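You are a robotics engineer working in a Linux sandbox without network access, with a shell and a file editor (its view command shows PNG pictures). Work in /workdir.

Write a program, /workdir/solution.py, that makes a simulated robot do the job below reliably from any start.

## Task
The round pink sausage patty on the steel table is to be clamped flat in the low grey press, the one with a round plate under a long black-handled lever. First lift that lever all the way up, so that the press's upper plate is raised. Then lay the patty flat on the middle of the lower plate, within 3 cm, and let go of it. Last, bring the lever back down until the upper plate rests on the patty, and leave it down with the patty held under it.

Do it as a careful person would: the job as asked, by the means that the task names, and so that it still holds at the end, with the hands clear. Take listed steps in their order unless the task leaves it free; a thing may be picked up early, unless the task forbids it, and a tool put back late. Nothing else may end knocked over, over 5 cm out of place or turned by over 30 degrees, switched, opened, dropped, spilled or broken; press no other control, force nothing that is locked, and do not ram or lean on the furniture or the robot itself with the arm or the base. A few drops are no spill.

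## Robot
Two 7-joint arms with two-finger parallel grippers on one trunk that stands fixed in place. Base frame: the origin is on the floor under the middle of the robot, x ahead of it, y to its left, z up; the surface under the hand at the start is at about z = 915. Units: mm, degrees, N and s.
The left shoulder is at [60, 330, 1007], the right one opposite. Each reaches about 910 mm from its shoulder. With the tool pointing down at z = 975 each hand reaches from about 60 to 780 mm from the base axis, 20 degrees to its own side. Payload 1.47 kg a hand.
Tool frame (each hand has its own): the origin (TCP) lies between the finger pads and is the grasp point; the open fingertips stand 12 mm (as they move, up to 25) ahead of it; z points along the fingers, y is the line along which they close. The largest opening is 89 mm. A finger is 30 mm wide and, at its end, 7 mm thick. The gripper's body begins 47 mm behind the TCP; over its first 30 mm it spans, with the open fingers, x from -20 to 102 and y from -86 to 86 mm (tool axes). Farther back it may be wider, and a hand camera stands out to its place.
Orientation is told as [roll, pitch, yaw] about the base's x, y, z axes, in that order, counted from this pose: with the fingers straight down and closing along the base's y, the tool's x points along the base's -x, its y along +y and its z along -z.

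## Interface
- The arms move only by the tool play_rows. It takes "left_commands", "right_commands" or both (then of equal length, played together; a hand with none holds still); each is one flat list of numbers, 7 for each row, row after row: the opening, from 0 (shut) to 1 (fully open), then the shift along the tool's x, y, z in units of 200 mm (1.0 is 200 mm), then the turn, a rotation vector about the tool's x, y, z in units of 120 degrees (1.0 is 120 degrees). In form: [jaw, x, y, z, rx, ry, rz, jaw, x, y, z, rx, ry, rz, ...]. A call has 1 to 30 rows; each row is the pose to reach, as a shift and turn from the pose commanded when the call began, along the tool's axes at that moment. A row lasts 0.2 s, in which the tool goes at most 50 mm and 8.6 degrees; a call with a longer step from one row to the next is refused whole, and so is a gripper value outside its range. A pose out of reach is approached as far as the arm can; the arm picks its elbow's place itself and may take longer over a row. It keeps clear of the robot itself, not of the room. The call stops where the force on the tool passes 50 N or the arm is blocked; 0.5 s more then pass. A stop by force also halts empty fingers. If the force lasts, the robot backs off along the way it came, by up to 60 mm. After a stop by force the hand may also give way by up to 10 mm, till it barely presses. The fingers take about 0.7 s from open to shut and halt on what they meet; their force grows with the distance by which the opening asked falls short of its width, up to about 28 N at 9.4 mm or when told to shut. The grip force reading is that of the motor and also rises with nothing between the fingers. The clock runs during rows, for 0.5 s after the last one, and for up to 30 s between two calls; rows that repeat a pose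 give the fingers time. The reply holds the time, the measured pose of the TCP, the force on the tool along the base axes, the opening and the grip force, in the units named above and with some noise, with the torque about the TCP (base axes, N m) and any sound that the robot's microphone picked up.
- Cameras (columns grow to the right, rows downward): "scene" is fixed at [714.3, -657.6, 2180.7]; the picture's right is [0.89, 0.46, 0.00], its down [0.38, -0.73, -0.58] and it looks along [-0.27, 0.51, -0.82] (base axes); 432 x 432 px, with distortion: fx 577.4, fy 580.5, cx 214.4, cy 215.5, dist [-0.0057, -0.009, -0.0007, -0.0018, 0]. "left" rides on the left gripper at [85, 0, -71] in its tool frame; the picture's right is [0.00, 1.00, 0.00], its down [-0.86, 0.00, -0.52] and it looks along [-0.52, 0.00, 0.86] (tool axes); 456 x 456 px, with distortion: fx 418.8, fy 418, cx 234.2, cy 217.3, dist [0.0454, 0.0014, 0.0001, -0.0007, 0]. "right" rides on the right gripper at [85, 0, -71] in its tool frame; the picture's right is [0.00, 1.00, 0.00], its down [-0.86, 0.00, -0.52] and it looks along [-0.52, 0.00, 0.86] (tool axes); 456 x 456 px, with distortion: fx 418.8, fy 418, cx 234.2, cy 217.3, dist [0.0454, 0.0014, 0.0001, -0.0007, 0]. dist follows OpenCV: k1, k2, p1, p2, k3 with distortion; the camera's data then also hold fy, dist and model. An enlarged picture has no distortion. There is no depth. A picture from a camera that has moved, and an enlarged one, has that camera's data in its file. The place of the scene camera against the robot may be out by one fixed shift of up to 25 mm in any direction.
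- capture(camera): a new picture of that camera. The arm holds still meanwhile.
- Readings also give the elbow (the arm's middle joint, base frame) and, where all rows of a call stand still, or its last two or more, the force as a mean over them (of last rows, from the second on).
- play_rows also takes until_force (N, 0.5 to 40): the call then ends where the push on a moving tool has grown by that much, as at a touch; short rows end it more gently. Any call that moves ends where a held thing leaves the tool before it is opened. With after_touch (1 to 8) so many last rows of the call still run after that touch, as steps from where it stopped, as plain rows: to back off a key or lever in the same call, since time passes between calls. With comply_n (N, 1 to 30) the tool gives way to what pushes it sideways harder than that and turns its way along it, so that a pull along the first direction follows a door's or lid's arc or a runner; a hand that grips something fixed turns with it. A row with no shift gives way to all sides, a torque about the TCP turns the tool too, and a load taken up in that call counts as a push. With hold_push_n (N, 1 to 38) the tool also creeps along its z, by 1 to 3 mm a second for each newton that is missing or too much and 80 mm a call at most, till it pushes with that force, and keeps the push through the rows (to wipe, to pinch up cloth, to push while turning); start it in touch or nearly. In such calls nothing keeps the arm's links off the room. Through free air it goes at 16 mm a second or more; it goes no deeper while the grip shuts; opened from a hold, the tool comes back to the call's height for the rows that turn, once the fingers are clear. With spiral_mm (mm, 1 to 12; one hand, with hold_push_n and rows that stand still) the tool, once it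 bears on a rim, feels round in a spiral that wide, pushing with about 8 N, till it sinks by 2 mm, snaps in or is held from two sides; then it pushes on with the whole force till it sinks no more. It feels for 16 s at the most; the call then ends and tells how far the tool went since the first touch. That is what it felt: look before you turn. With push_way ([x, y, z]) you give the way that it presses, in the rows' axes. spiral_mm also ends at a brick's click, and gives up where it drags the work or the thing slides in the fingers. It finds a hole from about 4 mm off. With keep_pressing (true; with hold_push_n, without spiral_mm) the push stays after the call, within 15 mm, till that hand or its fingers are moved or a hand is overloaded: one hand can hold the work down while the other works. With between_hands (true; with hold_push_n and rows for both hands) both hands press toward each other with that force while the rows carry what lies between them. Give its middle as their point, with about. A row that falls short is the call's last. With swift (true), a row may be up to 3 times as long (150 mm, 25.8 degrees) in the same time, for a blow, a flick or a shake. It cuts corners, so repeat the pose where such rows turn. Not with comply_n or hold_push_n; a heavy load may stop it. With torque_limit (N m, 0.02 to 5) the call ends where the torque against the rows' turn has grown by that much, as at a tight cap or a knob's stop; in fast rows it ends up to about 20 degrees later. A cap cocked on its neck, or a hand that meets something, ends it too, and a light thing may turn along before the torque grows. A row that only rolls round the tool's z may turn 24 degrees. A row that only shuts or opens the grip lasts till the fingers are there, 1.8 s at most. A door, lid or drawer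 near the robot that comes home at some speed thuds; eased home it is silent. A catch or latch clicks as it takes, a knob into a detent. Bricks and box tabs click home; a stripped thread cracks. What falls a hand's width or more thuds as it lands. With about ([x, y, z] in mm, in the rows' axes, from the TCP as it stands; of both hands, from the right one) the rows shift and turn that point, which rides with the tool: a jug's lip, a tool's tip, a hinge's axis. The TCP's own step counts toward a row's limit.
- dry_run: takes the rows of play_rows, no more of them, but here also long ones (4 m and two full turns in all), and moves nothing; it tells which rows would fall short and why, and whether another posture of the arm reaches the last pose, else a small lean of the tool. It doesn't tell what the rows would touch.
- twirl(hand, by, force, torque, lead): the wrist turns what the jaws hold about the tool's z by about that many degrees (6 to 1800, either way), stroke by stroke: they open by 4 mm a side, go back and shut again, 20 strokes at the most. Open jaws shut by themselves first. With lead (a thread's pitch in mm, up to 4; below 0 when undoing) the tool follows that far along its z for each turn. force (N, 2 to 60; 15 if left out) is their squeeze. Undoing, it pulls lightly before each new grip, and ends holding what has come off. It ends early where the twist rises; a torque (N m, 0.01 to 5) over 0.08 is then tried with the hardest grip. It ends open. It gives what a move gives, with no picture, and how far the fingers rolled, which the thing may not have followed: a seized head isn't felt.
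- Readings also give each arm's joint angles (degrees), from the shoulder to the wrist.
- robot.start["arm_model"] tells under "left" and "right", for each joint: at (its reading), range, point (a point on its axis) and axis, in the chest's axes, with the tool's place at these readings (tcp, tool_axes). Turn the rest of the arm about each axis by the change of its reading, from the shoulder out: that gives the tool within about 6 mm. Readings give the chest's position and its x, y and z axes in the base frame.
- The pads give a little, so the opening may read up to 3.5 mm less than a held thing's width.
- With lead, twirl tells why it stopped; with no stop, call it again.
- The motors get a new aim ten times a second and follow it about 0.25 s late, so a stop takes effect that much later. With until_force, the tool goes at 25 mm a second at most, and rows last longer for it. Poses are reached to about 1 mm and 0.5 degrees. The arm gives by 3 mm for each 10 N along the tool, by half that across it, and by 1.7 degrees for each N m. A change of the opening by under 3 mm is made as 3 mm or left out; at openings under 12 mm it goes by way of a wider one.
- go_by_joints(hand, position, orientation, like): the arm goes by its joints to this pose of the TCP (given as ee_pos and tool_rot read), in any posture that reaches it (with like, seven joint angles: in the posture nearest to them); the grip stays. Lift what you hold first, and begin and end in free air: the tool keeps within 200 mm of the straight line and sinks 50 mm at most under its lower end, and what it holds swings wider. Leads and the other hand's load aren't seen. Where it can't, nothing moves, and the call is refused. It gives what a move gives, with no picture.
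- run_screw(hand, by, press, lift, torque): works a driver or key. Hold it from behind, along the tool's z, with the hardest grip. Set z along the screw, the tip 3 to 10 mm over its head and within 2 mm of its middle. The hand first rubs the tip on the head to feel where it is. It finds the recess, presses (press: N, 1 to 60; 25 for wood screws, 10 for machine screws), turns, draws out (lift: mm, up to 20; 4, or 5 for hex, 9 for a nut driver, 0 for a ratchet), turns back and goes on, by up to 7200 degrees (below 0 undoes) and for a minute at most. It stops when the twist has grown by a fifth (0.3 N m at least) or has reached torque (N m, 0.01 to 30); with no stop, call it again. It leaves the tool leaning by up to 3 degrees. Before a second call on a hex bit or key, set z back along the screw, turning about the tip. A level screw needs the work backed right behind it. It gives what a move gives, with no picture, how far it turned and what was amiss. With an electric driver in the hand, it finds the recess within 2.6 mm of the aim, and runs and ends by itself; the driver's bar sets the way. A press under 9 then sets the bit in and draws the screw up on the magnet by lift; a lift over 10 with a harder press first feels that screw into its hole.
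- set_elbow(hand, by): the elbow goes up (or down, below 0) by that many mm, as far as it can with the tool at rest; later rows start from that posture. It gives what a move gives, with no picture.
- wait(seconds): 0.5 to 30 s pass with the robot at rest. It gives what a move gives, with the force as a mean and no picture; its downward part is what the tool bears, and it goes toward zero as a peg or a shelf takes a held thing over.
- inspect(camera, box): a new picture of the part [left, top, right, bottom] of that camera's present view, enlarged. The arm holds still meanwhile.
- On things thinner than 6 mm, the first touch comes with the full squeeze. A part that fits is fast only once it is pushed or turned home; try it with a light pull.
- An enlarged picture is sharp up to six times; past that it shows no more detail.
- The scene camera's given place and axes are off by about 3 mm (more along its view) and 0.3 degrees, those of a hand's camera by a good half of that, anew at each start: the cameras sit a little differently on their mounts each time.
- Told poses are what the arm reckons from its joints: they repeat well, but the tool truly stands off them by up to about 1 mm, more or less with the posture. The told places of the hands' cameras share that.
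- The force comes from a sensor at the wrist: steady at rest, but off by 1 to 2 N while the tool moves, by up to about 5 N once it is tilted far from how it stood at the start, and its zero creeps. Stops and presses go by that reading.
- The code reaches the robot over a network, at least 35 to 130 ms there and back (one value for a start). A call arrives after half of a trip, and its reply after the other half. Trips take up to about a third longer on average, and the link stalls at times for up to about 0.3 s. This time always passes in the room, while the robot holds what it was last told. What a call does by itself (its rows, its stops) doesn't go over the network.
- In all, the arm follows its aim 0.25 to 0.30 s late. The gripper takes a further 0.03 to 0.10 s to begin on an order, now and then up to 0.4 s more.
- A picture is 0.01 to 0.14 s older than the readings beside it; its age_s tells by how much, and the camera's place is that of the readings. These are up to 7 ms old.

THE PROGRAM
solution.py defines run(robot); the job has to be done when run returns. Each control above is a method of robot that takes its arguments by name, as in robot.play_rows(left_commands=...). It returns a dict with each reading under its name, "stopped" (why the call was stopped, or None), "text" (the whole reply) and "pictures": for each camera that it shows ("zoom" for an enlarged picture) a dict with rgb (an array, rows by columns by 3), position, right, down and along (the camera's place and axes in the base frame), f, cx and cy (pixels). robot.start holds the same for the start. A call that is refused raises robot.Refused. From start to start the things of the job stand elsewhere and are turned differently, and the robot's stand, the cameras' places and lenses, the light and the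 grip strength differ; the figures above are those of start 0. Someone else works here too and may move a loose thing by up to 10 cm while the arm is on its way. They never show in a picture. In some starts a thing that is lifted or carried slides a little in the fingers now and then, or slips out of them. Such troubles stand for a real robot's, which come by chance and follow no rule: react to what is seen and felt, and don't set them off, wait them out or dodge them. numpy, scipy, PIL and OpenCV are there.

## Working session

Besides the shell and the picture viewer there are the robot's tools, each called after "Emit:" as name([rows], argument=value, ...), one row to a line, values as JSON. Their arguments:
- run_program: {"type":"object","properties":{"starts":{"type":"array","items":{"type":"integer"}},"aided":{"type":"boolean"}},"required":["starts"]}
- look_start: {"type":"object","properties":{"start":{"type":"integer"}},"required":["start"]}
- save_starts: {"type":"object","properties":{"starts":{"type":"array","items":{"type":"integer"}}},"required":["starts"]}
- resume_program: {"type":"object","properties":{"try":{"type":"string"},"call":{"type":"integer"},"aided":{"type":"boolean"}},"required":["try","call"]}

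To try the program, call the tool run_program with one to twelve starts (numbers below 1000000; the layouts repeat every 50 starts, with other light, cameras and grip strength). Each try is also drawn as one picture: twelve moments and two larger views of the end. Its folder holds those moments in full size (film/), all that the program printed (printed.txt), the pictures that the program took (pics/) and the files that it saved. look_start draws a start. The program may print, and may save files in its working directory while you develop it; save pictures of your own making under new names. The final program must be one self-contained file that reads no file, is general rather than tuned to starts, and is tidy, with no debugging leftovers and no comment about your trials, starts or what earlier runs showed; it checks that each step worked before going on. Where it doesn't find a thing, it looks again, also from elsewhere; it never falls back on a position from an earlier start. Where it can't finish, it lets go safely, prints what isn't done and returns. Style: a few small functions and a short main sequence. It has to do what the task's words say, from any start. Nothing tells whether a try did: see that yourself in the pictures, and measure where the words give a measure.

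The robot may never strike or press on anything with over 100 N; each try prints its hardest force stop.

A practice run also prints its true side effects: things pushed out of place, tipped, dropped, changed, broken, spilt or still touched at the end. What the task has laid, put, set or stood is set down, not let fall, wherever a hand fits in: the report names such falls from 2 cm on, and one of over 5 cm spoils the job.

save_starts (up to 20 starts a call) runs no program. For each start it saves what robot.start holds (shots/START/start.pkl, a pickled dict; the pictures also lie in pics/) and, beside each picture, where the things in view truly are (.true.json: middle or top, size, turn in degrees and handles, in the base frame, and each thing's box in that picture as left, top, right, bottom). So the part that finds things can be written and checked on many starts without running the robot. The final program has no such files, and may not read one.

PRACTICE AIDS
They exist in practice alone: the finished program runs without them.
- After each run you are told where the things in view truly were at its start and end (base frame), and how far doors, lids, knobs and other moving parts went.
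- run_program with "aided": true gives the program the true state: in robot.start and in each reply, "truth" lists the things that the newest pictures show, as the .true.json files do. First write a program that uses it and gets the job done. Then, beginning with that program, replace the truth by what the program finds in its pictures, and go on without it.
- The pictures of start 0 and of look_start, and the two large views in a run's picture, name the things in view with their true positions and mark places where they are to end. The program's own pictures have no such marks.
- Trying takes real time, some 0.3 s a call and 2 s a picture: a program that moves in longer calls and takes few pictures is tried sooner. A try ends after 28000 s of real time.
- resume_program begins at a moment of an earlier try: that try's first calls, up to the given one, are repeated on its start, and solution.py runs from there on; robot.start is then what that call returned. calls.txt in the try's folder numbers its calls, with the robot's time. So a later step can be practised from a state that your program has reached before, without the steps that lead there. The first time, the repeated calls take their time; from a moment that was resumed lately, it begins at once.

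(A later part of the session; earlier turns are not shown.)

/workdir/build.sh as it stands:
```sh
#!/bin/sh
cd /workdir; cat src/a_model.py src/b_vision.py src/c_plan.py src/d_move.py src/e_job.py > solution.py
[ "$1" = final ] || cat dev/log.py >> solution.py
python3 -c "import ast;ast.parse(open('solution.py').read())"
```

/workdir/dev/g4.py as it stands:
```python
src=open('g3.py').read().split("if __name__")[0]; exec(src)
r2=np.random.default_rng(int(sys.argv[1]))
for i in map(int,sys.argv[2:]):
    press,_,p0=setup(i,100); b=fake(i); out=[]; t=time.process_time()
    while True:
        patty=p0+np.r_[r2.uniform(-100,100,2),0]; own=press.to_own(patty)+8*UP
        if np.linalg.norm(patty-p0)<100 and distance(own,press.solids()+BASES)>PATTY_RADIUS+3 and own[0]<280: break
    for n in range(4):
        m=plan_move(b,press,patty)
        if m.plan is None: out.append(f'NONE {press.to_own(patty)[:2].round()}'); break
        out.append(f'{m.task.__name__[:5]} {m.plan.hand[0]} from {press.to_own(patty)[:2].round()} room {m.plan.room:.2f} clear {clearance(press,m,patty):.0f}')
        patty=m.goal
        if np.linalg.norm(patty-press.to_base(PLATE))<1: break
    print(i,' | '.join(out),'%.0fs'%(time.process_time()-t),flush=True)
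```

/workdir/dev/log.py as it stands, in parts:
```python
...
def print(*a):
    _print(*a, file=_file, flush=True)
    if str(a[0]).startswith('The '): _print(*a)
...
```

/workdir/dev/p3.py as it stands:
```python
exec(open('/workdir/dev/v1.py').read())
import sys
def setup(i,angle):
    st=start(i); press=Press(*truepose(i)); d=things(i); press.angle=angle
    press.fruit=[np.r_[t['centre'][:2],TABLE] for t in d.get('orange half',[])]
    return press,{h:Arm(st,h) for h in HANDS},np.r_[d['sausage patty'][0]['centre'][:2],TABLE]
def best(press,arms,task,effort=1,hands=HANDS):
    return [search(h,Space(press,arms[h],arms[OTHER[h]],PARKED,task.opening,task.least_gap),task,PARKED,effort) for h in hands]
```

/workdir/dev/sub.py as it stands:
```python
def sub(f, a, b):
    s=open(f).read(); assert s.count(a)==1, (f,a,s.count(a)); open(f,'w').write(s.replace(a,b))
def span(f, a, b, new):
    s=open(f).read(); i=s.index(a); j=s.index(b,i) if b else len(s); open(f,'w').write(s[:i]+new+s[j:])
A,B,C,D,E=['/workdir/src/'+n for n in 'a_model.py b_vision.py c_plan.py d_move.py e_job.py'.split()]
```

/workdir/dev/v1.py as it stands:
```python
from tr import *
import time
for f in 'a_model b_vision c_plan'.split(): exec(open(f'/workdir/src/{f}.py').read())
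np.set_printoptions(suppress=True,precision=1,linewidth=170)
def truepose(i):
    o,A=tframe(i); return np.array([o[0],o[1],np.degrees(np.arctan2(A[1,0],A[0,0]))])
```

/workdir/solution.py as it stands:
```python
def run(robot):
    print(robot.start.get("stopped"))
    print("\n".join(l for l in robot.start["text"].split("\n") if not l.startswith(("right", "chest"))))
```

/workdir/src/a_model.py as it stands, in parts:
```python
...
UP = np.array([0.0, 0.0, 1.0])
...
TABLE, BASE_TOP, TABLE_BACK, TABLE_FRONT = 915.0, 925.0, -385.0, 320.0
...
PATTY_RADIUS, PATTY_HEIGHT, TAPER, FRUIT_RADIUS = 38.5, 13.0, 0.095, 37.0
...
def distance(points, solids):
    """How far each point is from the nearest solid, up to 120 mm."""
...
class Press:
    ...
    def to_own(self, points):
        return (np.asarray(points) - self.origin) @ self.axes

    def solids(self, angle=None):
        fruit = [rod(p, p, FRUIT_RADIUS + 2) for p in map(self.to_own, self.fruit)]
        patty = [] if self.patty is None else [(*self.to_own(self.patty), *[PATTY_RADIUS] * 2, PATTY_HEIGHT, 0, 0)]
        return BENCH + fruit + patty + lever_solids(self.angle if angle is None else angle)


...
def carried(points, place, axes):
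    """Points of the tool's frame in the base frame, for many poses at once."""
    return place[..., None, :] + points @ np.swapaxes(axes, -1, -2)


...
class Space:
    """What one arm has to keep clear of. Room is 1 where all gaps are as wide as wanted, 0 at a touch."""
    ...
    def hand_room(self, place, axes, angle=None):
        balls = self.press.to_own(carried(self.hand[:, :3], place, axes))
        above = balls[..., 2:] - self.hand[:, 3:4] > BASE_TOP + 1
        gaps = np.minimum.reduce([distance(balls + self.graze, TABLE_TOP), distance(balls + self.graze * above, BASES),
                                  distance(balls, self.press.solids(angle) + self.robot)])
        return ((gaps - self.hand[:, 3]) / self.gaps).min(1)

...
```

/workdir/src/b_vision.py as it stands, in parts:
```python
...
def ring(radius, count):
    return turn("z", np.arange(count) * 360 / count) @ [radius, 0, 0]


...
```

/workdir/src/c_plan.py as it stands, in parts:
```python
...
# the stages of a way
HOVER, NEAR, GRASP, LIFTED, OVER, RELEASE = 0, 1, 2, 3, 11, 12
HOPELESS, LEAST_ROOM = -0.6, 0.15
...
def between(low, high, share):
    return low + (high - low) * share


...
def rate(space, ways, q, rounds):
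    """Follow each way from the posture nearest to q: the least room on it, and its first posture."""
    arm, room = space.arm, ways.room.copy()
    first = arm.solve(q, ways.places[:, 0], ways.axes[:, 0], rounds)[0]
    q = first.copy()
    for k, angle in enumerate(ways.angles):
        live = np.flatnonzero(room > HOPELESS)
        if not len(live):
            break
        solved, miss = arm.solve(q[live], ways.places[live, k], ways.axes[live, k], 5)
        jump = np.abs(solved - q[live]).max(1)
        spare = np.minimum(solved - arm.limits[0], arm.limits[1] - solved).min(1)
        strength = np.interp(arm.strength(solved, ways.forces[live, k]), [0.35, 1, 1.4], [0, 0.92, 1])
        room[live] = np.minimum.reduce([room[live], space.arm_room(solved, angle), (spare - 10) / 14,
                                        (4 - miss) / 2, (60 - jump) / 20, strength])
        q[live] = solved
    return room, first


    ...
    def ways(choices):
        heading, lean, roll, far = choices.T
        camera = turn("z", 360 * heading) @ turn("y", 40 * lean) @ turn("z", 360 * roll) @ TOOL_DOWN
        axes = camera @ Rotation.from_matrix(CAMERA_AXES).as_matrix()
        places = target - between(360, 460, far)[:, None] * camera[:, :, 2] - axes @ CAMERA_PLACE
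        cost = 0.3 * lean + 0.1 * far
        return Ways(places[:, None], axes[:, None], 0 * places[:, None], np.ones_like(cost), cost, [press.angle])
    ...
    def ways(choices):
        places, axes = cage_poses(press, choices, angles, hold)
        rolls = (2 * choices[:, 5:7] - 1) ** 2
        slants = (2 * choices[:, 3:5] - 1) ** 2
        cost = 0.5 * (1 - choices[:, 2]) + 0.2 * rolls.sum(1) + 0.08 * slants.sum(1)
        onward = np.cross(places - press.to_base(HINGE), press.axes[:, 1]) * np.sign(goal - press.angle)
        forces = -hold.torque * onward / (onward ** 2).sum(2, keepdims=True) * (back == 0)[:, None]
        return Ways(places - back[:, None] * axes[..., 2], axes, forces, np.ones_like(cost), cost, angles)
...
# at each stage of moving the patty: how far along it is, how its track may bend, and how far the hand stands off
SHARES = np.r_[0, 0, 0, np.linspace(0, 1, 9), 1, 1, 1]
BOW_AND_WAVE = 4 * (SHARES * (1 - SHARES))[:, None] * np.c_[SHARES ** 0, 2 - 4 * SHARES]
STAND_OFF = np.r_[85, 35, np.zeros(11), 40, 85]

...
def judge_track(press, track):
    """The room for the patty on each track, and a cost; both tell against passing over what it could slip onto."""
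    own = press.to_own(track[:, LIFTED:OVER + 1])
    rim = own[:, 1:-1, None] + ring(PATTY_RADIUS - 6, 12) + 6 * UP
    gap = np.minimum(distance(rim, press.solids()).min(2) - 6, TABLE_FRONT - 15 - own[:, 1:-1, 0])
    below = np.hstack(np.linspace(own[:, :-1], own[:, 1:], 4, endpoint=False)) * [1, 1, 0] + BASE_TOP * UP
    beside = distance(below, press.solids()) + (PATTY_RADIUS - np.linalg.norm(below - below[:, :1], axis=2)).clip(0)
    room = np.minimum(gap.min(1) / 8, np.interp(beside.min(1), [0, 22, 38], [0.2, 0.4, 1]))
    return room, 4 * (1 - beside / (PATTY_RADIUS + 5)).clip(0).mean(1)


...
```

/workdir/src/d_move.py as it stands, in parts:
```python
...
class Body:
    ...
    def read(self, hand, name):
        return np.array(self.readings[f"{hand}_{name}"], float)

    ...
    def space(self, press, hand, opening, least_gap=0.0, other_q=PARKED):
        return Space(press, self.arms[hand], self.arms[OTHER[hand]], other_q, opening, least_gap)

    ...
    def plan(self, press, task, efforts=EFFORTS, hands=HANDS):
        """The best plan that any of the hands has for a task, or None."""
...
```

Emit:
resume_program(try="038_start530", call=90)

```text
start 530: the program ran to its end; ended at 216 s after 0 calls; force stops 1, the hardest at 65 N; side effects: sausage patty was let fall 2 cm into its place; picture: runs/041_start530/film.png
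truly, at the start (base frame, mm): tortilla press lever middle [735.0, 227.0, 978.0], turned to 95.0 degrees (shut 0.0, open 102.0); sausage patty middle [436.0, -147.0, 921.0], turned 104.0 degrees; tortilla press plate top [652.0, 218.0, 930.0], turned 96.0 degrees; citrus press lever middle [587.0, -211.0, 1294.0], turned to -0.0 degrees (shut 0.0, open 110.0); blender plug middle [314.0, -522.0, 990.0], turned 96.0 degrees; blender jug middle [514.0, -556.0, 1168.0], turned 96.0 degrees; blender lid middle [517.0, -581.0, 1277.0], turned 96.0 degrees; blender cord middle [371.0, -546.0, 928.0]; blender middle [517.0, -581.0, 990.0], turned 96.0 degrees; dough ball middle [355.0, -15.0, 939.0], turned 96.0 degrees; blender speed dial middle [609.0, -571.0, 1000.0], turned to 0.0 degrees (shut 0.0, open 120.0)
truly, at the end (base frame, mm): tortilla press lever middle [542.0, 206.0, 1124.0], turned to -0.0 degrees (shut 0.0, open 102.0); sausage patty middle [599.0, 348.0, 921.0], turned 10.0 degrees; tortilla press plate top [652.0, 218.0, 930.0], turned 96.0 degrees; can opener head middle [581.0, 553.0, 1147.0], slid to 0.0 (shut 0.0, open 85.0); orange half middle [706.0, 36.0, 933.0], turned 96.0 degrees; dough ball middle [334.0, 144.0, 939.0], turned 97.0 degrees; dough ball middle [344.0, 65.0, 939.0], turned 97.0 degrees; small cookie sheet middle [344.0, 65.0, 927.0], turned 97.0 degrees; can of tomato soup middle [272.0, 479.0, 971.0], turned 96.0 degrees; orange half middle [739.0, -47.0, 933.0], turned 96.0 degrees; dough ball middle [353.0, -15.0, 939.0], turned 97.0 degrees; can opener crank middle [580.0, 607.0, 1274.0], turned to 0.0 degrees (shut 0.0, open 360.0)
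truly, parts that move: tortilla press lever turns from 0 (shut) to 102 (open) degrees: 95 at the start, -0 to 95.1 on the way, -0 at the end; citrus press lever turns from 0 (shut) to 110 (open) degrees: -0 at the start, -0 to -0 on the way, -0 at the end; blender speed dial turns from 0 (shut) to 120 (open) degrees: 0 at the start, 0 to 0 on the way, 0 at the end; can opener head slides from 0 (shut) to 85 (open) mm: 0 at the start, 0 to 0 on the way, 0 at the end; can opener crank turns from 0 (shut) to 360 (open) degrees: 0 at the start, 0 to 0 on the way, 0 at the end; scoop drawer slides from 0 (shut) to 338 (open) mm: 0 at the start, 0 to 0 on the way, 0 at the end
stopped in row 17 (left hand): the held thing left the tool; the commanded pose is now the measured one
time_s: 216.4
left_ee_pos: [606.2, 309.9, 983.2]
left_tool_rot: [0.3, 35.0, 116.0]
left_force: [0.2, 0.3, -0.3]
left_ft_torque: [-0.05, 0.03, -0.03]
left_opening: 70.3
left_grip_force: 0.0
left_joint angles: [-16.9, 7.3, 8.0, 112.4, 39.9, 56.6, -94.7]
left_elbow: [147.2, 349.0, 1291.1]
left joints allow a turn about the tool's z of: [80.0, -270.0]
stops so far: 1, the hardest at 65 N
stopped in row 17 (left hand): the held thing left the tool; the commanded pose is now the measured one
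```

Emit:
resume_program(try="038_start530", call=74)

```text
start 530: the program ran to its end; ended at 159 s after 0 calls; force stops 1, the hardest at 65 N; side effects: patty is still touched; dough press lever is still touched; patty doesn't lie flat; picture: runs/042_start530/film.png
truly, at the start (base frame, mm): tortilla press lever middle [735.0, 227.0, 978.0], turned to 95.0 degrees (shut 0.0, open 102.0); sausage patty middle [436.0, -147.0, 921.0], turned 104.0 degrees; tortilla press plate top [652.0, 218.0, 930.0], turned 96.0 degrees; citrus press lever middle [587.0, -211.0, 1294.0], turned to -0.0 degrees (shut 0.0, open 110.0); blender plug middle [314.0, -522.0, 990.0], turned 96.0 degrees; blender jug middle [514.0, -556.0, 1168.0], turned 96.0 degrees; blender lid middle [517.0, -581.0, 1277.0], turned 96.0 degrees; blender cord middle [371.0, -546.0, 928.0]; blender middle [517.0, -581.0, 990.0], turned 96.0 degrees; dough ball middle [355.0, -15.0, 939.0], turned 96.0 degrees; blender speed dial middle [609.0, -571.0, 1000.0], turned to 0.0 degrees (shut 0.0, open 120.0)
truly, at the end (base frame, mm): tortilla press lever middle [542.0, 206.0, 1124.0], turned to -0.0 degrees (shut 0.0, open 102.0); sausage patty middle [500.0, 173.0, 965.0], turned 86.0 degrees; tortilla press plate top [652.0, 218.0, 930.0], turned 96.0 degrees; dough ball middle [338.0, 144.0, 939.0], turned 96.0 degrees; dough ball middle [347.0, 65.0, 939.0], turned 96.0 degrees; small cookie sheet middle [347.0, 65.0, 927.0], turned 96.0 degrees; dough ball middle [355.0, -15.0, 939.0], turned 96.0 degrees; orange half middle [706.0, 36.0, 933.0], turned 96.0 degrees; orange half middle [739.0, -47.0, 933.0], turned 96.0 degrees; can of tomato soup middle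 [272.0, 479.0, 971.0], turned 96.0 degrees; can opener head middle [581.0, 553.0, 1147.0], slid to 0.0 (shut 0.0, open 85.0)
truly, parts that move: tortilla press lever turns from 0 (shut) to 102 (open) degrees: 95 at the start, -0 to 95.1 on the way, -0 at the end; citrus press lever turns from 0 (shut) to 110 (open) degrees: -0 at the start, -0 to -0 on the way, -0 at the end; blender speed dial turns from 0 (shut) to 120 (open) degrees: 0 at the start, 0 to 0 on the way, 0 at the end; can opener head slides from 0 (shut) to 85 (open) mm: 0 at the start, 0 to 0 on the way, 0 at the end; can opener crank turns from 0 (shut) to 360 (open) degrees: 0 at the start, 0 to 0 on the way, 0 at the end; scoop drawer slides from 0 (shut) to 338 (open) mm: 0 at the start, 0 to 0 on the way, 0 at the end
stopped in row 24 (left hand): the force on the tool passed its limit at 65 N (the readings are from after the stop); the commanded pose is now the measured one
time_s: 158.8
left_ee_pos: [496.9, 169.0, 983.7]
left_tool_rot: [-9.5, 26.3, -153.1]
left_force: [3.6, -4.5, -1.9]
left_ft_torque: [0.4, 0.43, -0.22]
left_opening: 72.9
left_grip_force: 6.9
left_joint angles: [6.1, -6.1, 24.8, 124.7, -29.4, 58.4, 75.1]
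left_elbow: [74.2, 307.0, 1303.1]
left joints allow a turn about the tool's z of: [250.0, -100.0]
stops so far: 1, the hardest at 65 N
stopped in row 24 (left hand): the force on the tool passed its limit at 65 N (the readings are from after the stop); the commanded pose is now the measured one
```

View /workdir/runs/042_start530/film.png

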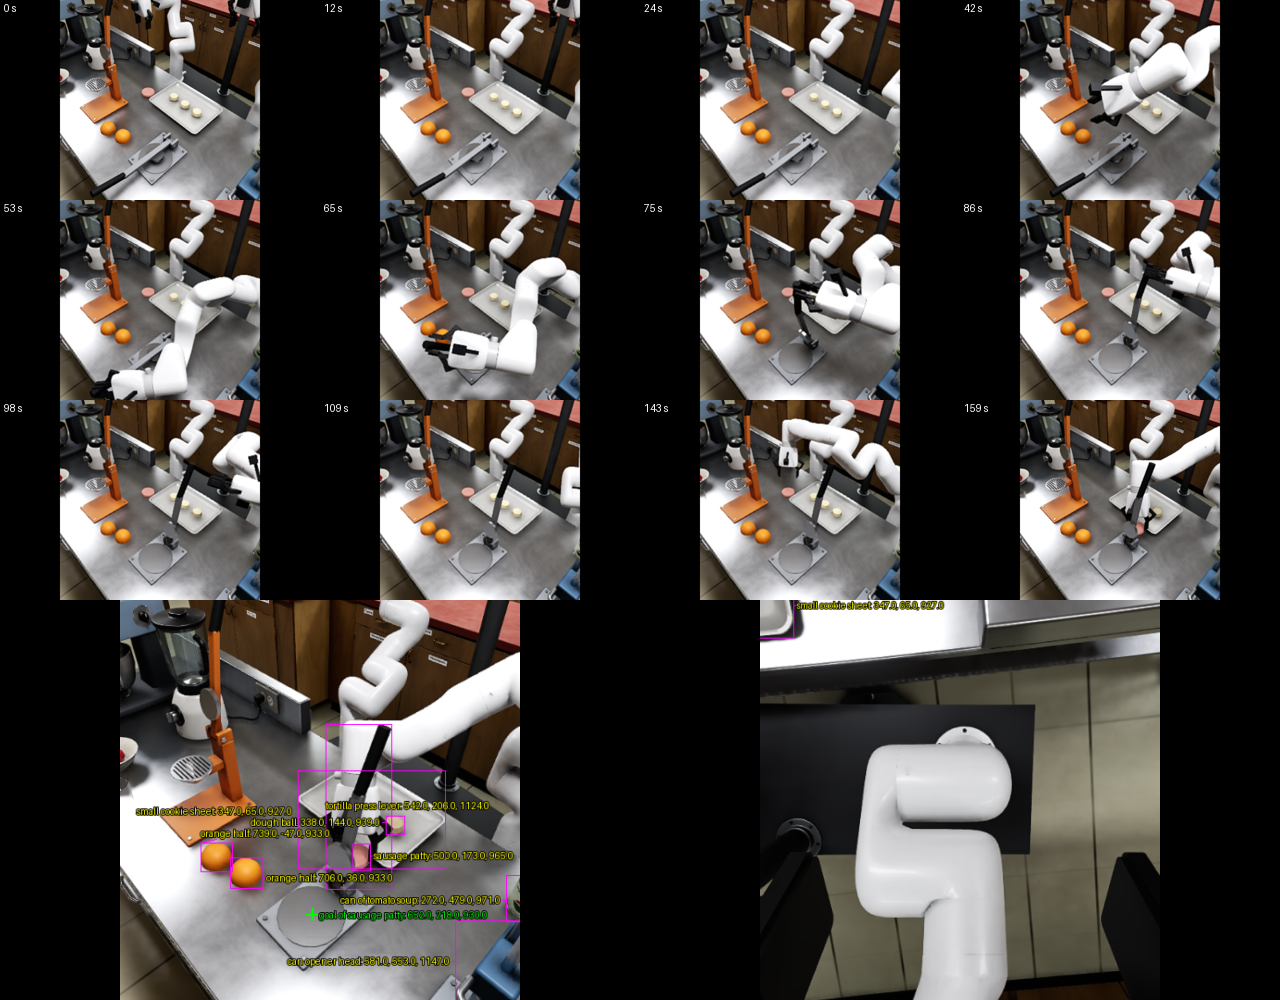

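```bash
cd /workdir && cp final_db0a.py.txt solution.py && cd dev && python3 - <<'EOF'
exec(open("p3.py").read())
press,arms,patty=setup(30,100)
sp=Space(press,arms['left'],arms['right'],PARKED,JAW_OPEN)
ax=Rotation.from_euler('xyz',[-9.5,26.3,-153.1],degrees=True).as_matrix()@TOOL_DOWN
p=np.array([496.9,169,983.7]); print(press.to_own(p))
for dv in range(-80,120,10):
    q=p+dv*press.axes[:,1]
    balls=press.to_own(carried(sp.hand[:,:3],q[None],ax[None]))
    g=distance(balls,press.solids())-sp.hand[:,3]
    print(dv, sp.hand_room(q[None],ax[None]).round(2), g.min().round(), sp.hand[g.argmin()])
EOF
```

```text
[-79.  -33.  983.7]
-80 [3.] 33.0 [-11.  -48.   13.6   4.5   7. ]
-70 [2.5] 33.0 [-11.  -48.   13.6   4.5   7. ]
-60 [2.] 33.0 [-11.  -48.   13.6   4.5   7. ]
-50 [1.5] 27.0 [ 93.   0. -82.  21.  18.]
-40 [1.1] 19.0 [ 93.   0. -82.  21.  18.]
-30 [0.7] 12.0 [ 93.   0. -82.  21.  18.]
-20 [0.4] 7.0 [ 93.   0. -82.  21.  18.]
-10 [0.1] 2.0 [ 93.   0. -82.  21.  18.]
0 [-0.4] -8.0 [ 93.   0. -82.  21.  18.]
10 [-1.] -17.0 [ 93.   0. -82.  21.  18.]
20 [-1.4] -26.0 [ 93.   0. -82.  21.  18.]
30 [-1.6] -28.0 [ 93.   0. -82.  21.  18.]
40 [-1.3] -24.0 [ 93.   0. -82.  21.  18.]
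50 [-0.8] -15.0 [ 93.   0. -82.  21.  18.]
60 [-0.3] -5.0 [ 93.   0. -82.  21.  18.]
70 [0.2] 4.0 [ 93.   0. -82.  21.  18.]
80 [0.5] 8.0 [ 93.   0. -82.  21.  18.]
90 [0.8] 8.0 [11.  48.  13.6  4.5  7. ]
100 [1.2] 8.0 [11.  48.  13.6  4.5  7. ]
110 [1.6] 11.0 [11.  48.  13.6  4.5  7. ]
```

```bash
cd /workdir/dev && python3 - <<'EOF'
from sub import *
sub(C, "= 0, 1, 2, 3, 11, 12", "= 0, 1, 2, 3, -4, -3")
sub(C, "np.linspace(0, 1, 9), 1, 1, 1]", "np.linspace(0, 1, 31), 1, 1, 1]")
sub(C, "STAND_OFF = np.r_[85, 35, np.zeros(11), 40, 85]", "STAND_OFF = np.r_[85, 35, np.zeros(len(SHARES) - 4), 40, 85]")
sub(C, "jump = np.abs(solved - q[live]).max(1)\n", "jump = np.abs(solved - q[live]).max(1) * len(ways.angles)\n")
sub(C, "(60 - jump) / 20", "(900 - jump) / 300")
sub(C, "    below = np.hstack(np.linspace(own[:, :-1], own[:, 1:], 4, endpoint=False)) * [1, 1, 0] + BASE_TOP * UP\n", "    below = own * [1, 1, 0] + BASE_TOP * UP\n")
EOF
grep -n "OVER\|RELEASE\|SHARES" ../src/*.py; sed -n '/^def judge_track/,/^def judge_pinch/p' ../src/c_plan.py
```

```text
../src/c_plan.py:14:HOVER, NEAR, GRASP, LIFTED, OVER, RELEASE = 0, 1, 2, 3, -4, -3
../src/c_plan.py:165:        for k in (GRASP, RELEASE):
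../src/c_plan.py:174:SHARES = np.r_[0, 0, 0, np.linspace(0, 1, 31), 1, 1, 1]
../src/c_plan.py:175:BOW_AND_WAVE = 4 * (SHARES * (1 - SHARES))[:, None] * np.c_[SHARES ** 0, 2 - 4 * SHARES]
../src/c_plan.py:176:STAND_OFF = np.r_[85, 35, np.zeros(len(SHARES) - 4), 40, 85]
../src/c_plan.py:193:    own = press.to_own(track[:, LIFTED:OVER + 1])
../src/c_plan.py:220:        track = between(patty, end[:, None], SHARES[:, None]) + BOW_AND_WAVE @ bends
../src/c_plan.py:221:        track[:, LIFTED:OVER + 1, 2] = TABLE + between(27, 45, high)[:, None]
../src/c_plan.py:222:        places, axes = on_patty(track, tilt, between(-200, 200, yaw)[:, None] + np.outer(swing, SHARES), JAW_PATTY)
../src/c_plan.py:227:        return Ways(places, axes, 0 * places, np.minimum(room, pinch_room), cost, [press.angle] * len(SHARES))
../src/c_plan.py:234:        tilt, yaws = between(-52, 52, choices[:, 0]), between(-200, 200, choices[:, 1:]) + 0 * SHARES
../src/c_plan.py:235:        track = between(patty, goal, SHARES[:, None]) + (PATTY_HEIGHT - 5) * UP
../src/c_plan.py:237:        return Ways(places, axes, 0 * places, np.ones_like(tilt), 0.3 * (tilt / 50) ** 2, [press.angle] * len(SHARES))
../src/e_job.py:136:        body.follow(helper.hand, *poses[RELEASE - 1], 14, poses[RELEASE])
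../src/e_job.py:230:    body.follow(hand, ways.places[0, HOVER], plan.axes[HOVER], 15)
../src/e_job.py:253:    if body.follow(hand, places[LIFTED + 1:OVER + 1], axes[LIFTED + 1:OVER + 1], 20):
../src/e_job.py:254:        end = places[RELEASE] - 2 * UP
../src/e_job.py:256:        end = np.r_[body.pose(hand)[0][:2], places[RELEASE, 2] - goal[2] + TABLE]
../src/e_job.py:264:    body.follow(plan.hand, plan.places[[GRASP, RELEASE]] + shift, plan.axes[[GRASP, RELEASE]], 5, until_force=8)
def judge_track(press, track):
    """The room for the patty on each track, and a cost; both tell against passing over what it could slip onto."""
    own = press.to_own(track[:, LIFTED:OVER + 1])
    rim = own[:, 1:-1, None] + ring(PATTY_RADIUS - 6, 12) + 6 * UP
    gap = np.minimum(distance(rim, press.solids()).min(2) - 6, TABLE_FRONT - 15 - own[:, 1:-1, 0])
    below = own * [1, 1, 0] + BASE_TOP * UP
    beside = distance(below, press.solids()) + (PATTY_RADIUS - np.linalg.norm(below - below[:, :1], axis=2)).clip(0)
    room = np.minimum(gap.min(1) / 8, np.interp(beside.min(1), [0, 22, 38], [0.2, 0.4, 1]))
    return room, 4 * (1 - beside / (PATTY_RADIUS + 5)).clip(0).mean(1)


def judge_pinch(press, patty, closing):
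```

```bash
cd /workdir/dev && python3 - <<'EOF'
from sub import *
span(C, "    own = press.to_own(track[:, LIFTED:OVER + 1])", "    room = np.minimum(gap.min(1) / 8", '''    own = press.to_own(track[:, LIFTED:OVER + 1])
    leeway = (PATTY_RADIUS - np.linalg.norm(own - own[:, :1], axis=2)).clip(0)
    rim = own[:, ::2, None] + ring(PATTY_RADIUS - 6, 10) + 6 * UP
    gap = np.minimum(distance(rim, press.solids()).min(2) - 6, TABLE_FRONT - 15 - own[:, ::2, 0]) + leeway[:, ::2]
    beside = distance(own * [1, 1, 0] + BASE_TOP * UP, press.solids()) + leeway
''')
sub(E, "places[LIFTED + 1:OVER + 1], axes[LIFTED + 1:OVER + 1], 20)", "places[LIFTED + 2:OVER + 1:2], axes[LIFTED + 2:OVER + 1:2], 24)")
EOF
python3 - <<'EOF'
s=open('g3.py').read()
s=s.replace("if __name__","""def fine(b,press,m):
    p=m.plan; sp=b.space(press,p.hand,p.opening); r=9
    for s in np.linspace(0,1,6):
        r=min(r,sp.hand_room(between(p.places[:-1],p.places[1:],s),between(p.axes[:-1],p.axes[1:],s)).min())
    return r
if __name__""").replace("room {m.plan.room:.2f} clear","room {m.plan.room:.2f} fine {min(1,fine(b,press,m)):.2f} clear")
open('g3.py','w').write(s)
s=open('g4.py').read().replace("room {m.plan.room:.2f} clear","room {m.plan.room:.2f} fine {min(1,fine(b,press,m)):.2f} clear"); open('g4.py','w').write(s)
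EOF
export OMP_NUM_THREADS=1; (timeout 570 python3 g3.py 30 30 7 23 23 $(seq 0 2 28) 30 7 > g3a.txt & timeout 570 python3 g3.py $(seq 1 2 49) $(seq 34 2 48) 30 > g3b.txt; wait); cat g3a.txt g3b.txt | awk '$0 !~ /room 1.00 fine 1.00 clear [3-9][0-9] [0-9]s/'; cat g3?.txt | wc -l
```

```text
30 carry r from [-172. -341.] room 0.99 fine 0.92 clear 38 | carry l from [-70. 170.] room 0.99 fine 1.00 clear 55 39s
30 carry l from [-172. -341.] room 0.98 fine 1.00 clear 38 | carry l from [-70. 170.] room 0.91 fine 1.00 clear 63 33s
7 carry r from [ -82. -402.] room 0.97 fine 0.93 clear 53 | carry r from [ 200. -140.] room 0.99 fine 0.99 clear 70 95s
23 carry l from [-106. -398.] room 0.86 fine 1.00 clear 40 | carry l from [-70. 170.] room 0.84 fine 0.83 clear 47 47s
23 carry l from [-106. -398.] room 0.98 fine 1.00 clear 38 | carry l from [-70. 170.] room 0.80 fine 0.84 clear 53 34s
0 carry l from [ -62. -308.] room 1.00 fine 1.00 clear 42 20s
28 carry l from [ -18. -173.] room 0.99 fine 0.99 clear 51 4s
30 carry r from [-172. -341.] room 0.92 fine 0.95 clear 36 | carry l from [-70. 170.] room 0.98 fine 1.00 clear 54 43s
7 carry l from [ -82. -402.] room 1.00 fine 1.00 clear 51 | carry r from [  60. -140.] room 0.95 fine 0.96 clear 73 84s
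7 carry r from [ -82. -402.] room 1.00 fine 1.00 clear 53 | carry r from [  60. -140.] room 0.88 fine 0.91 clear 58 69s
23 carry l from [-106. -398.] room 0.99 fine 0.99 clear 41 | carry l from [-70. 170.] room 0.80 fine 0.75 clear 64 103s
41 slide l from [ -81. -352.] room 1.00 fine 1.00 clear -1 | carry l from [-141. -388.] room 1.00 fine 1.00 clear 43 176s
30 carry l from [-172. -341.] room 0.98 fine 0.87 clear 37 | carry l from [-70. 170.] room 0.96 fine 1.00 clear 64 43s
56
```

```bash
cd /workdir && ./build.sh
```

```text
(no output)
```

Emit:
run_program(starts=[530,607,623,630,641,657,673,680,691,600,612,625])

```text
start 530: the program ran to its end; ended at 465 s after 188 calls; force stops 0; side effects: none; picture: runs/043_start530/film.png
truly, at the start (base frame, mm): tortilla press lever middle [735.0, 227.0, 978.0], turned to 95.0 degrees (shut 0.0, open 102.0); sausage patty middle [436.0, -147.0, 921.0], turned 104.0 degrees; tortilla press plate top [652.0, 218.0, 930.0], turned 96.0 degrees; citrus press lever middle [587.0, -211.0, 1294.0], turned to -0.0 degrees (shut 0.0, open 110.0); blender plug middle [314.0, -522.0, 990.0], turned 96.0 degrees; blender jug middle [514.0, -556.0, 1168.0], turned 96.0 degrees; blender lid middle [517.0, -581.0, 1277.0], turned 96.0 degrees; blender cord middle [371.0, -546.0, 928.0]; blender middle [517.0, -581.0, 990.0], turned 96.0 degrees; dough ball middle [355.0, -15.0, 939.0], turned 96.0 degrees; blender speed dial middle [609.0, -571.0, 1000.0], turned to 0.0 degrees (shut 0.0, open 120.0)
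truly, at the end (base frame, mm): tortilla press lever middle [736.0, 227.0, 965.0], turned to 99.4 degrees (shut 0.0, open 102.0); sausage patty middle [660.0, 221.0, 936.0], turned -22.0 degrees; tortilla press plate top [652.0, 218.0, 930.0], turned 96.0 degrees
truly, parts that move: tortilla press lever turns from 0 (shut) to 102 (open) degrees: 95 at the start, -0 to 100 on the way, 99.4 at the end; citrus press lever turns from 0 (shut) to 110 (open) degrees: -0 at the start, -0 to -0 on the way, -0 at the end; blender speed dial turns from 0 (shut) to 120 (open) degrees: 0 at the start, 0 to 0 on the way, 0 at the end; can opener head slides from 0 (shut) to 85 (open) mm: 0 at the start, 0 to 0 on the way, 0 at the end; can opener crank turns from 0 (shut) to 360 (open) degrees: 0 at the start, 0 to 0 on the way, 0 at the end; scoop drawer slides from 0 (shut) to 338 (open) mm: 0 at the start, 0 to 0 on the way, 0 at the end

start 607: the program ran to its end; ended at 382 s after 140 calls; force stops 0; side effects: none; picture: runs/043_start607/film.png
truly, at the start (base frame, mm): tortilla press lever middle [770.0, 58.0, 978.0], turned to 95.0 degrees (shut 0.0, open 102.0); sausage patty middle [507.0, -333.0, 921.0], turned 130.0 degrees; tortilla press plate top [686.0, 62.0, 930.0], turned 88.0 degrees; citrus press lever middle [558.0, -353.0, 1294.0], turned to -0.0 degrees (shut 0.0, open 110.0); dough ball middle [358.0, -124.0, 939.0], turned 88.0 degrees; blender jug middle [434.0, -683.0, 1168.0], turned 88.0 degrees; blender lid middle [432.0, -708.0, 1277.0], turned 88.0 degrees; dough ball middle [361.0, -44.0, 939.0], turned 88.0 degrees; small cookie sheet middle [361.0, -44.0, 927.0], turned 88.0 degrees
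truly, at the end (base frame, mm): tortilla press lever middle [771.0, 58.0, 965.0], turned to 99.4 degrees (shut 0.0, open 102.0); sausage patty middle [697.0, 54.0, 936.0], turned -105.0 degrees; tortilla press plate top [686.0, 62.0, 930.0], turned 88.0 degrees
truly, parts that move: tortilla press lever turns from 0 (shut) to 102 (open) degrees: 95 at the start, -0 to 100.1 on the way, 99.4 at the end; citrus press lever turns from 0 (shut) to 110 (open) degrees: -0 at the start, -0 to -0 on the way, -0 at the end; can opener head slides from 0 (shut) to 85 (open) mm: 0 at the start, 0 to 0 on the way, 0 at the end; can opener crank turns from 0 (shut) to 360 (open) degrees: 0 at the start, 0 to 0 on the way, 0 at the end

start 623: the program ran to its end; ended at 564 s after 229 calls; force stops 0; side effects: none; picture: runs/043_start623/film.png
truly, at the start (base frame, mm): tortilla press lever middle [750.0, 225.0, 978.0], turned to 95.0 degrees (shut 0.0, open 102.0); sausage patty middle [507.0, -190.0, 921.0], turned 40.0 degrees; tortilla press plate top [667.0, 219.0, 930.0], turned 94.0 degrees; citrus press lever middle [584.0, -207.0, 1294.0], turned to -0.0 degrees (shut 0.0, open 110.0); blender plug middle [298.0, -506.0, 990.0], turned 94.0 degrees; blender jug middle [496.0, -548.0, 1168.0], turned 94.0 degrees; blender lid middle [497.0, -573.0, 1277.0], turned 94.0 degrees; blender cord middle [354.0, -532.0, 928.0]; blender middle [497.0, -573.0, 990.0], turned 94.0 degrees; blender speed dial middle [590.0, -567.0, 1000.0], turned to 0.0 degrees (shut 0.0, open 120.0); dough ball middle [360.0, -1.0, 939.0], turned 94.0 degrees
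truly, at the end (base frame, mm): tortilla press lever middle [751.0, 225.0, 966.0], turned to 99.3 degrees (shut 0.0, open 102.0); sausage patty middle [665.0, 222.0, 936.0], turned 79.0 degrees; tortilla press plate top [667.0, 219.0, 930.0], turned 94.0 degrees
truly, parts that move: tortilla press lever turns from 0 (shut) to 102 (open) degrees: 95 at the start, 0 to 100.1 on the way, 99.3 at the end; citrus press lever turns from 0 (shut) to 110 (open) degrees: -0 at the start, -0 to -0 on the way, -0 at the end; blender speed dial turns from 0 (shut) to 120 (open) degrees: 0 at the start, 0 to 0 on the way, 0 at the end; can opener head slides from 0 (shut) to 85 (open) mm: 0 at the start, 0 to 0 on the way, 0 at the end; can opener crank turns from 0 (shut) to 360 (open) degrees: 0 at the start, 0 to 0 on the way, 0 at the end; scoop drawer slides from 0 (shut) to 338 (open) mm: 0 at the start, 0 to 0 on the way, 0 at the end

start 630: the program ran to its end; ended at 329 s after 146 calls; force stops 0; side effects: none; picture: runs/043_start630/film.png
truly, at the start (base frame, mm): tortilla press lever middle [735.0, 227.0, 978.0], turned to 95.0 degrees (shut 0.0, open 102.0); sausage patty middle [436.0, -147.0, 921.0], turned 104.0 degrees; tortilla press plate top [652.0, 218.0, 930.0], turned 96.0 degrees; citrus press lever middle [587.0, -211.0, 1294.0], turned to -0.0 degrees (shut 0.0, open 110.0); blender plug middle [314.0, -522.0, 990.0], turned 96.0 degrees; blender jug middle [514.0, -556.0, 1168.0], turned 96.0 degrees; blender lid middle [517.0, -581.0, 1277.0], turned 96.0 degrees; blender cord middle [371.0, -546.0, 928.0]; blender middle [517.0, -581.0, 990.0], turned 96.0 degrees; dough ball middle [355.0, -15.0, 939.0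], turned 96.0 degrees; dough ball middle [338.0, 144.0, 939.0], turned 96.0 degrees
truly, at the end (base frame, mm): tortilla press lever middle [736.0, 227.0, 965.0], turned to 99.4 degrees (shut 0.0, open 102.0); sausage patty middle [652.0, 217.0, 936.0], turned -91.0 degrees; tortilla press plate top [652.0, 218.0, 930.0], turned 96.0 degrees
truly, parts that move: tortilla press lever turns from 0 (shut) to 102 (open) degrees: 95 at the start, -0 to 100 on the way, 99.4 at the end; citrus press lever turns from 0 (shut) to 110 (open) degrees: -0 at the start, -0 to -0 on the way, -0 at the end; can opener head slides from 0 (shut) to 85 (open) mm: 0 at the start, 0 to 0 on the way, 0 at the end; can opener crank turns from 0 (shut) to 360 (open) degrees: 0 at the start, 0 to 0 on the way, 0 at the end

start 641: the program ran to its end; ended at 411 s after 197 calls; force stops 0; side effects: none; picture: runs/043_start641/film.png
truly, at the start (base frame, mm): tortilla press lever middle [432.0, -126.0, 978.0], turned to 95.0 degrees (shut 0.0, open 102.0); sausage patty middle [685.0, 220.0, 921.0], turned -154.0 degrees; tortilla press plate top [516.0, -128.0, 930.0], turned -91.0 degrees; juice glass middle [390.0, 465.0, 958.0], turned -91.0 degrees; citrus press lever middle [636.0, 289.0, 1294.0], turned to -0.0 degrees (shut 0.0, open 110.0); orange half middle [496.0, 145.0, 933.0], turned -91.0 degrees; strawberry middle [454.0, 632.0, 947.0], turned -91.0 degrees; orange half middle [518.0, 59.0, 933.0], turned -91.0 degrees
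truly, at the end (base frame, mm): tortilla press lever middle [431.0, -126.0, 965.0], turned to 99.4 degrees (shut 0.0, open 102.0); sausage patty middle [518.0, -131.0, 936.0], turned 126.0 degrees; tortilla press plate top [516.0, -128.0, 930.0], turned -91.0 degrees
truly, parts that move: tortilla press lever turns from 0 (shut) to 102 (open) degrees: 95 at the start, -0 to 100.1 on the way, 99.4 at the end; citrus press lever turns from 0 (shut) to 110 (open) degrees: -0 at the start, -0 to -0 on the way, -0 at the end; rolling pin drawer slides from 0 (shut) to 338 (open) mm: 0 at the start, 0 to 0 on the way, 0 at the end; scoop drawer slides from 0 (shut) to 338 (open) mm: 0 at the start, 0 to 0 on the way, 0 at the end

start 657: the program ran to its end; ended at 517 s after 206 calls; force stops 0; side effects: none; picture: runs/043_start657/film.png
truly, at the start (base frame, mm): tortilla press lever middle [770.0, 58.0, 978.0], turned to 95.0 degrees (shut 0.0, open 102.0); sausage patty middle [507.0, -333.0, 921.0], turned 130.0 degrees; tortilla press plate top [686.0, 62.0, 930.0], turned 88.0 degrees; citrus press lever middle [558.0, -353.0, 1294.0], turned to -0.0 degrees (shut 0.0, open 110.0); can of tomato soup middle [353.0, 381.0, 971.0], turned 86.0 degrees; can of tomato soup middle [354.0, 477.0, 971.0], turned 88.0 degrees; can opener head middle [667.0, 403.0, 1147.0], slid to 0.0 (shut 0.0, open 85.0); dough ball middle [358.0, -124.0, 939.0], turned 88.0 degrees; can opener crank middle [673.0, 457.0, 1274.0], turned to 0.0 degrees (shut 0.0, open 360.0); blender plug middle [241.0, -620.0, 990.0], turned 88.0 degrees; blender jug middle [434.0, -683.0, 1168.0], turned 88.0 degrees; blender lid middle [432.0, -708.0, 1277.0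], turned 88.0 degrees; dough ball middle [361.0, -44.0, 939.0], turned 88.0 degrees; dough ball middle [365.0, 36.0, 939.0], turned 88.0 degrees; small cookie sheet middle [361.0, -44.0, 927.0], turned 88.0 degrees; blender cord middle [294.0, -651.0, 928.0]
truly, at the end (base frame, mm): tortilla press lever middle [771.0, 58.0, 965.0], turned to 99.3 degrees (shut 0.0, open 102.0); sausage patty middle [693.0, 48.0, 936.0], turned -112.0 degrees; tortilla press plate top [686.0, 62.0, 930.0], turned 88.0 degrees
truly, parts that move: tortilla press lever turns from 0 (shut) to 102 (open) degrees: 95 at the start, -0 to 99.9 on the way, 99.3 at the end; citrus press lever turns from 0 (shut) to 110 (open) degrees: -0 at the start, -0 to -0 on the way, -0 at the end; can opener head slides from 0 (shut) to 85 (open) mm: 0 at the start, 0 to 0 on the way, 0 at the end; can opener crank turns from 0 (shut) to 360 (open) degrees: 0 at the start, 0 to 0 on the way, 0 at the end

start 673: the program ran to its end; ended at 422 s after 157 calls; force stops 0; side effects: none; picture: runs/043_start673/film.png
truly, at the start (base frame, mm): tortilla press lever middle [750.0, 225.0, 978.0], turned to 95.0 degrees (shut 0.0, open 102.0); sausage patty middle [507.0, -190.0, 921.0], turned 40.0 degrees; tortilla press plate top [667.0, 219.0, 930.0], turned 94.0 degrees; citrus press lever middle [584.0, -207.0, 1294.0], turned to -0.0 degrees (shut 0.0, open 110.0); blender plug middle [298.0, -506.0, 990.0], turned 94.0 degrees; blender jug middle [496.0, -548.0, 1168.0], turned 94.0 degrees; blender lid middle [497.0, -573.0, 1277.0], turned 94.0 degrees; blender cord middle [354.0, -532.0, 928.0]; blender middle [497.0, -573.0, 990.0], turned 94.0 degrees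; blender speed dial middle [590.0, -567.0, 1000.0], turned to 0.0 degrees (shut 0.0, open 120.0); dough ball middle [360.0, -1.0, 939.0], turned 94.0 degrees; dough ball middle [350.0, 159.0, 939.0], turned 94.0 degrees
truly, at the end (base frame, mm): tortilla press lever middle [751.0, 225.0, 965.0], turned to 99.3 degrees (shut 0.0, open 102.0); sausage patty middle [669.0, 218.0, 936.0], turned -43.0 degrees; tortilla press plate top [667.0, 219.0, 930.0], turned 94.0 degrees
truly, parts that move: tortilla press lever turns from 0 (shut) to 102 (open) degrees: 95 at the start, -0 to 100 on the way, 99.3 at the end; citrus press lever turns from 0 (shut) to 110 (open) degrees: -0 at the start, -0 to -0 on the way, -0 at the end; blender speed dial turns from 0 (shut) to 120 (open) degrees: 0 at the start, 0 to 0 on the way, 0 at the end

start 680: the program ran to its end; ended at 355 s after 171 calls; force stops 0; side effects: none; picture: runs/043_start680/film.png
truly, at the start (base frame, mm): tortilla press lever middle [735.0, 227.0, 978.0], turned to 95.0 degrees (shut 0.0, open 102.0); sausage patty middle [436.0, -147.0, 921.0], turned 104.0 degrees; tortilla press plate top [652.0, 218.0, 930.0], turned 96.0 degrees; citrus press lever middle [587.0, -211.0, 1294.0], turned to -0.0 degrees (shut 0.0, open 110.0); blender plug middle [314.0, -522.0, 990.0], turned 96.0 degrees; blender jug middle [514.0, -556.0, 1168.0], turned 96.0 degrees; blender cord middle [371.0, -546.0, 928.0]; blender middle [517.0, -581.0, 990.0], turned 96.0 degrees; dough ball middle [355.0, -15.0, 939.0], turned 96.0 degrees; dough ball middle [338.0, 144.0, 939.0], turned 96.0 degrees
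truly, at the end (base frame, mm): tortilla press lever middle [736.0, 227.0, 965.0], turned to 99.4 degrees (shut 0.0, open 102.0); sausage patty middle [653.0, 218.0, 936.0], turned 25.0 degrees; tortilla press plate top [652.0, 218.0, 930.0], turned 96.0 degrees
truly, parts that move: tortilla press lever turns from 0 (shut) to 102 (open) degrees: 95 at the start, -0 to 100.1 on the way, 99.4 at the end; citrus press lever turns from 0 (shut) to 110 (open) degrees: -0 at the start, -0 to -0 on the way, -0 at the end; can opener head slides from 0 (shut) to 85 (open) mm: 0 at the start, 0 to 0 on the way, 0 at the end; can opener crank turns from 0 (shut) to 360 (open) degrees: 0 at the start, 0 to 0 on the way, 0 at the end; rolling pin drawer slides from 0 (shut) to 338 (open) mm: 0 at the start, 0 to 0 on the way, 0 at the end

start 691: the program ran to its end; ended at 293 s after 134 calls; force stops 0; side effects: none; picture: runs/043_start691/film.png
truly, at the start (base frame, mm): tortilla press lever middle [432.0, -126.0, 978.0], turned to 95.0 degrees (shut 0.0, open 102.0); sausage patty middle [685.0, 220.0, 921.0], turned -154.0 degrees; tortilla press plate top [516.0, -128.0, 930.0], turned -91.0 degrees; juice glass middle [390.0, 465.0, 958.0], turned -91.0 degrees; citrus press lever middle [636.0, 289.0, 1294.0], turned to -0.0 degrees (shut 0.0, open 110.0); orange half middle [496.0, 145.0, 933.0], turned -91.0 degrees; orange half middle [518.0, 59.0, 933.0], turned -91.0 degrees
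truly, at the end (base frame, mm): tortilla press lever middle [431.0, -126.0, 966.0], turned to 99.3 degrees (shut 0.0, open 102.0); sausage patty middle [518.0, -128.0, 936.0], turned 97.0 degrees; tortilla press plate top [516.0, -128.0, 930.0], turned -91.0 degrees
truly, parts that move: tortilla press lever turns from 0 (shut) to 102 (open) degrees: 95 at the start, -0 to 100.1 on the way, 99.3 at the end; citrus press lever turns from 0 (shut) to 110 (open) degrees: -0 at the start, -0 to -0 on the way, -0 at the end; can opener head slides from 0 (shut) to 85 (open) mm: 0 at the start, 0 to 0 on the way, 0 at the end; can opener crank turns from 0 (shut) to 360 (open) degrees: 0 at the start, 0 to 0 on the way, 0 at the end; rolling pin drawer slides from 0 (shut) to 338 (open) mm: 0 at the start, 0 to 0 on the way, 0 at the end; scoop drawer slides from 0 (shut) to 338 (open) mm: 0 at the start, 0 to 0 on the way, 0 at the end

start 600: the program ran to its end; ended at 277 s after 134 calls; force stops 0; side effects: none; picture: runs/043_start600/film.png
truly, at the start (base frame, mm): tortilla press lever middle [398.0, -71.0, 978.0], turned to 95.0 degrees (shut 0.0, open 102.0); sausage patty middle [648.0, 218.0, 921.0], turned 73.0 degrees; tortilla press plate top [481.0, -78.0, 930.0], turned -95.0 degrees; can opener head middle [488.0, -419.0, 1147.0], slid to 0.0 (shut 0.0, open 85.0); citrus press lever middle [625.0, 332.0, 1294.0], turned to -0.0 degrees (shut 0.0, open 110.0); orange half middle [490.0, 196.0, 933.0], turned -95.0 degrees; juice glass middle [390.0, 522.0, 958.0], turned -95.0 degrees; orange half middle [507.0, 108.0, 933.0], turned -95.0 degrees
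truly, at the end (base frame, mm): tortilla press lever middle [397.0, -71.0, 965.0], turned to 99.4 degrees (shut 0.0, open 102.0); sausage patty middle [477.0, -76.0, 936.0], turned -60.0 degrees; tortilla press plate top [481.0, -78.0, 930.0], turned -95.0 degrees
truly, parts that move: tortilla press lever turns from 0 (shut) to 102 (open) degrees: 95 at the start, -0 to 100.1 on the way, 99.4 at the end; can opener head slides from 0 (shut) to 85 (open) mm: 0 at the start, 0 to 0 on the way, 0 at the end; citrus press lever turns from 0 (shut) to 110 (open) degrees: -0 at the start, -0 to -0 on the way, -0 at the end

start 612: the program ran to its end; ended at 221 s after 117 calls; force stops 0; side effects: none; picture: runs/043_start612/film.png
truly, at the start (base frame, mm): tortilla press lever middle [408.0, -96.0, 978.0], turned to 95.0 degrees (shut 0.0, open 102.0); sausage patty middle [596.0, 217.0, 921.0], turned 107.0 degrees; tortilla press plate top [492.0, -93.0, 930.0], turned -88.0 degrees; can opener head middle [538.0, -432.0, 1147.0], slid to 0.0 (shut 0.0, open 85.0); can opener crank middle [536.0, -486.0, 1274.0], turned to 0.0 degrees (shut 0.0, open 360.0); citrus press lever middle [588.0, 331.0, 1294.0], turned to -0.0 degrees (shut 0.0, open 110.0); juice glass middle [332.0, 492.0, 958.0], turned -88.0 degrees; orange half middle [397.0, 177.0, 933.0], turned -88.0 degrees; orange half middle [424.0, 92.0, 933.0], turned -88.0 degrees
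truly, at the end (base frame, mm): tortilla press lever middle [408.0, -96.0, 965.0], turned to 99.3 degrees (shut 0.0, open 102.0); sausage patty middle [491.0, -94.0, 936.0], turned 1.0 degrees; tortilla press plate top [492.0, -93.0, 930.0], turned -88.0 degrees
truly, parts that move: tortilla press lever turns from 0 (shut) to 102 (open) degrees: 95 at the start, 0 to 100.1 on the way, 99.3 at the end; can opener head slides from 0 (shut) to 85 (open) mm: 0 at the start, 0 to 0 on the way, 0 at the end; can opener crank turns from 0 (shut) to 360 (open) degrees: 0 at the start, 0 to 0 on the way, 0 at the end; citrus press lever turns from 0 (shut) to 110 (open) degrees: -0 at the start, -0 to -0 on the way, -0 at the end

start 625: the program ran to its end; ended at 223 s after 119 calls; force stops 0; side effects: none; picture: runs/043_start625/film.png
truly, at the start (base frame, mm): tortilla press lever middle [497.0, -128.0, 978.0], turned to 95.0 degrees (shut 0.0, open 102.0); sausage patty middle [698.0, 153.0, 921.0], turned -55.0 degrees; tortilla press plate top [581.0, -127.0, 930.0], turned -89.0 degrees; juice glass middle [433.0, 461.0, 958.0], turned -89.0 degrees; citrus press lever middle [685.0, 295.0, 1294.0], turned to -0.0 degrees (shut 0.0, open 110.0); orange half middle [446.0, 112.0, 933.0], turned -89.0 degrees
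truly, at the end (base frame, mm): tortilla press lever middle [496.0, -128.0, 965.0], turned to 99.4 degrees (shut 0.0, open 102.0); sausage patty middle [581.0, -129.0, 936.0], turned -81.0 degrees; tortilla press plate top [581.0, -127.0, 930.0], turned -89.0 degrees
truly, parts that move: tortilla press lever turns from 0 (shut) to 102 (open) degrees: 95 at the start, -0 to 100.2 on the way, 99.4 at the end; citrus press lever turns from 0 (shut) to 110 (open) degrees: -0 at the start, -0 to -0 on the way, -0 at the end; can opener head slides from 0 (shut) to 85 (open) mm: 0 at the start, 0 to 0 on the way, 0 at the end; can opener crank turns from 0 (shut) to 360 (open) degrees: 0 at the start, 0 to 0 on the way, 0 at the end; rolling pin drawer slides from 0 (shut) to 338 (open) mm: 0 at the start, 0 to 0 on the way, 0 at the end; scoop drawer slides from 0 (shut) to 338 (open) mm: 0 at the start, 0 to 0 on the way, 0 at the end
```

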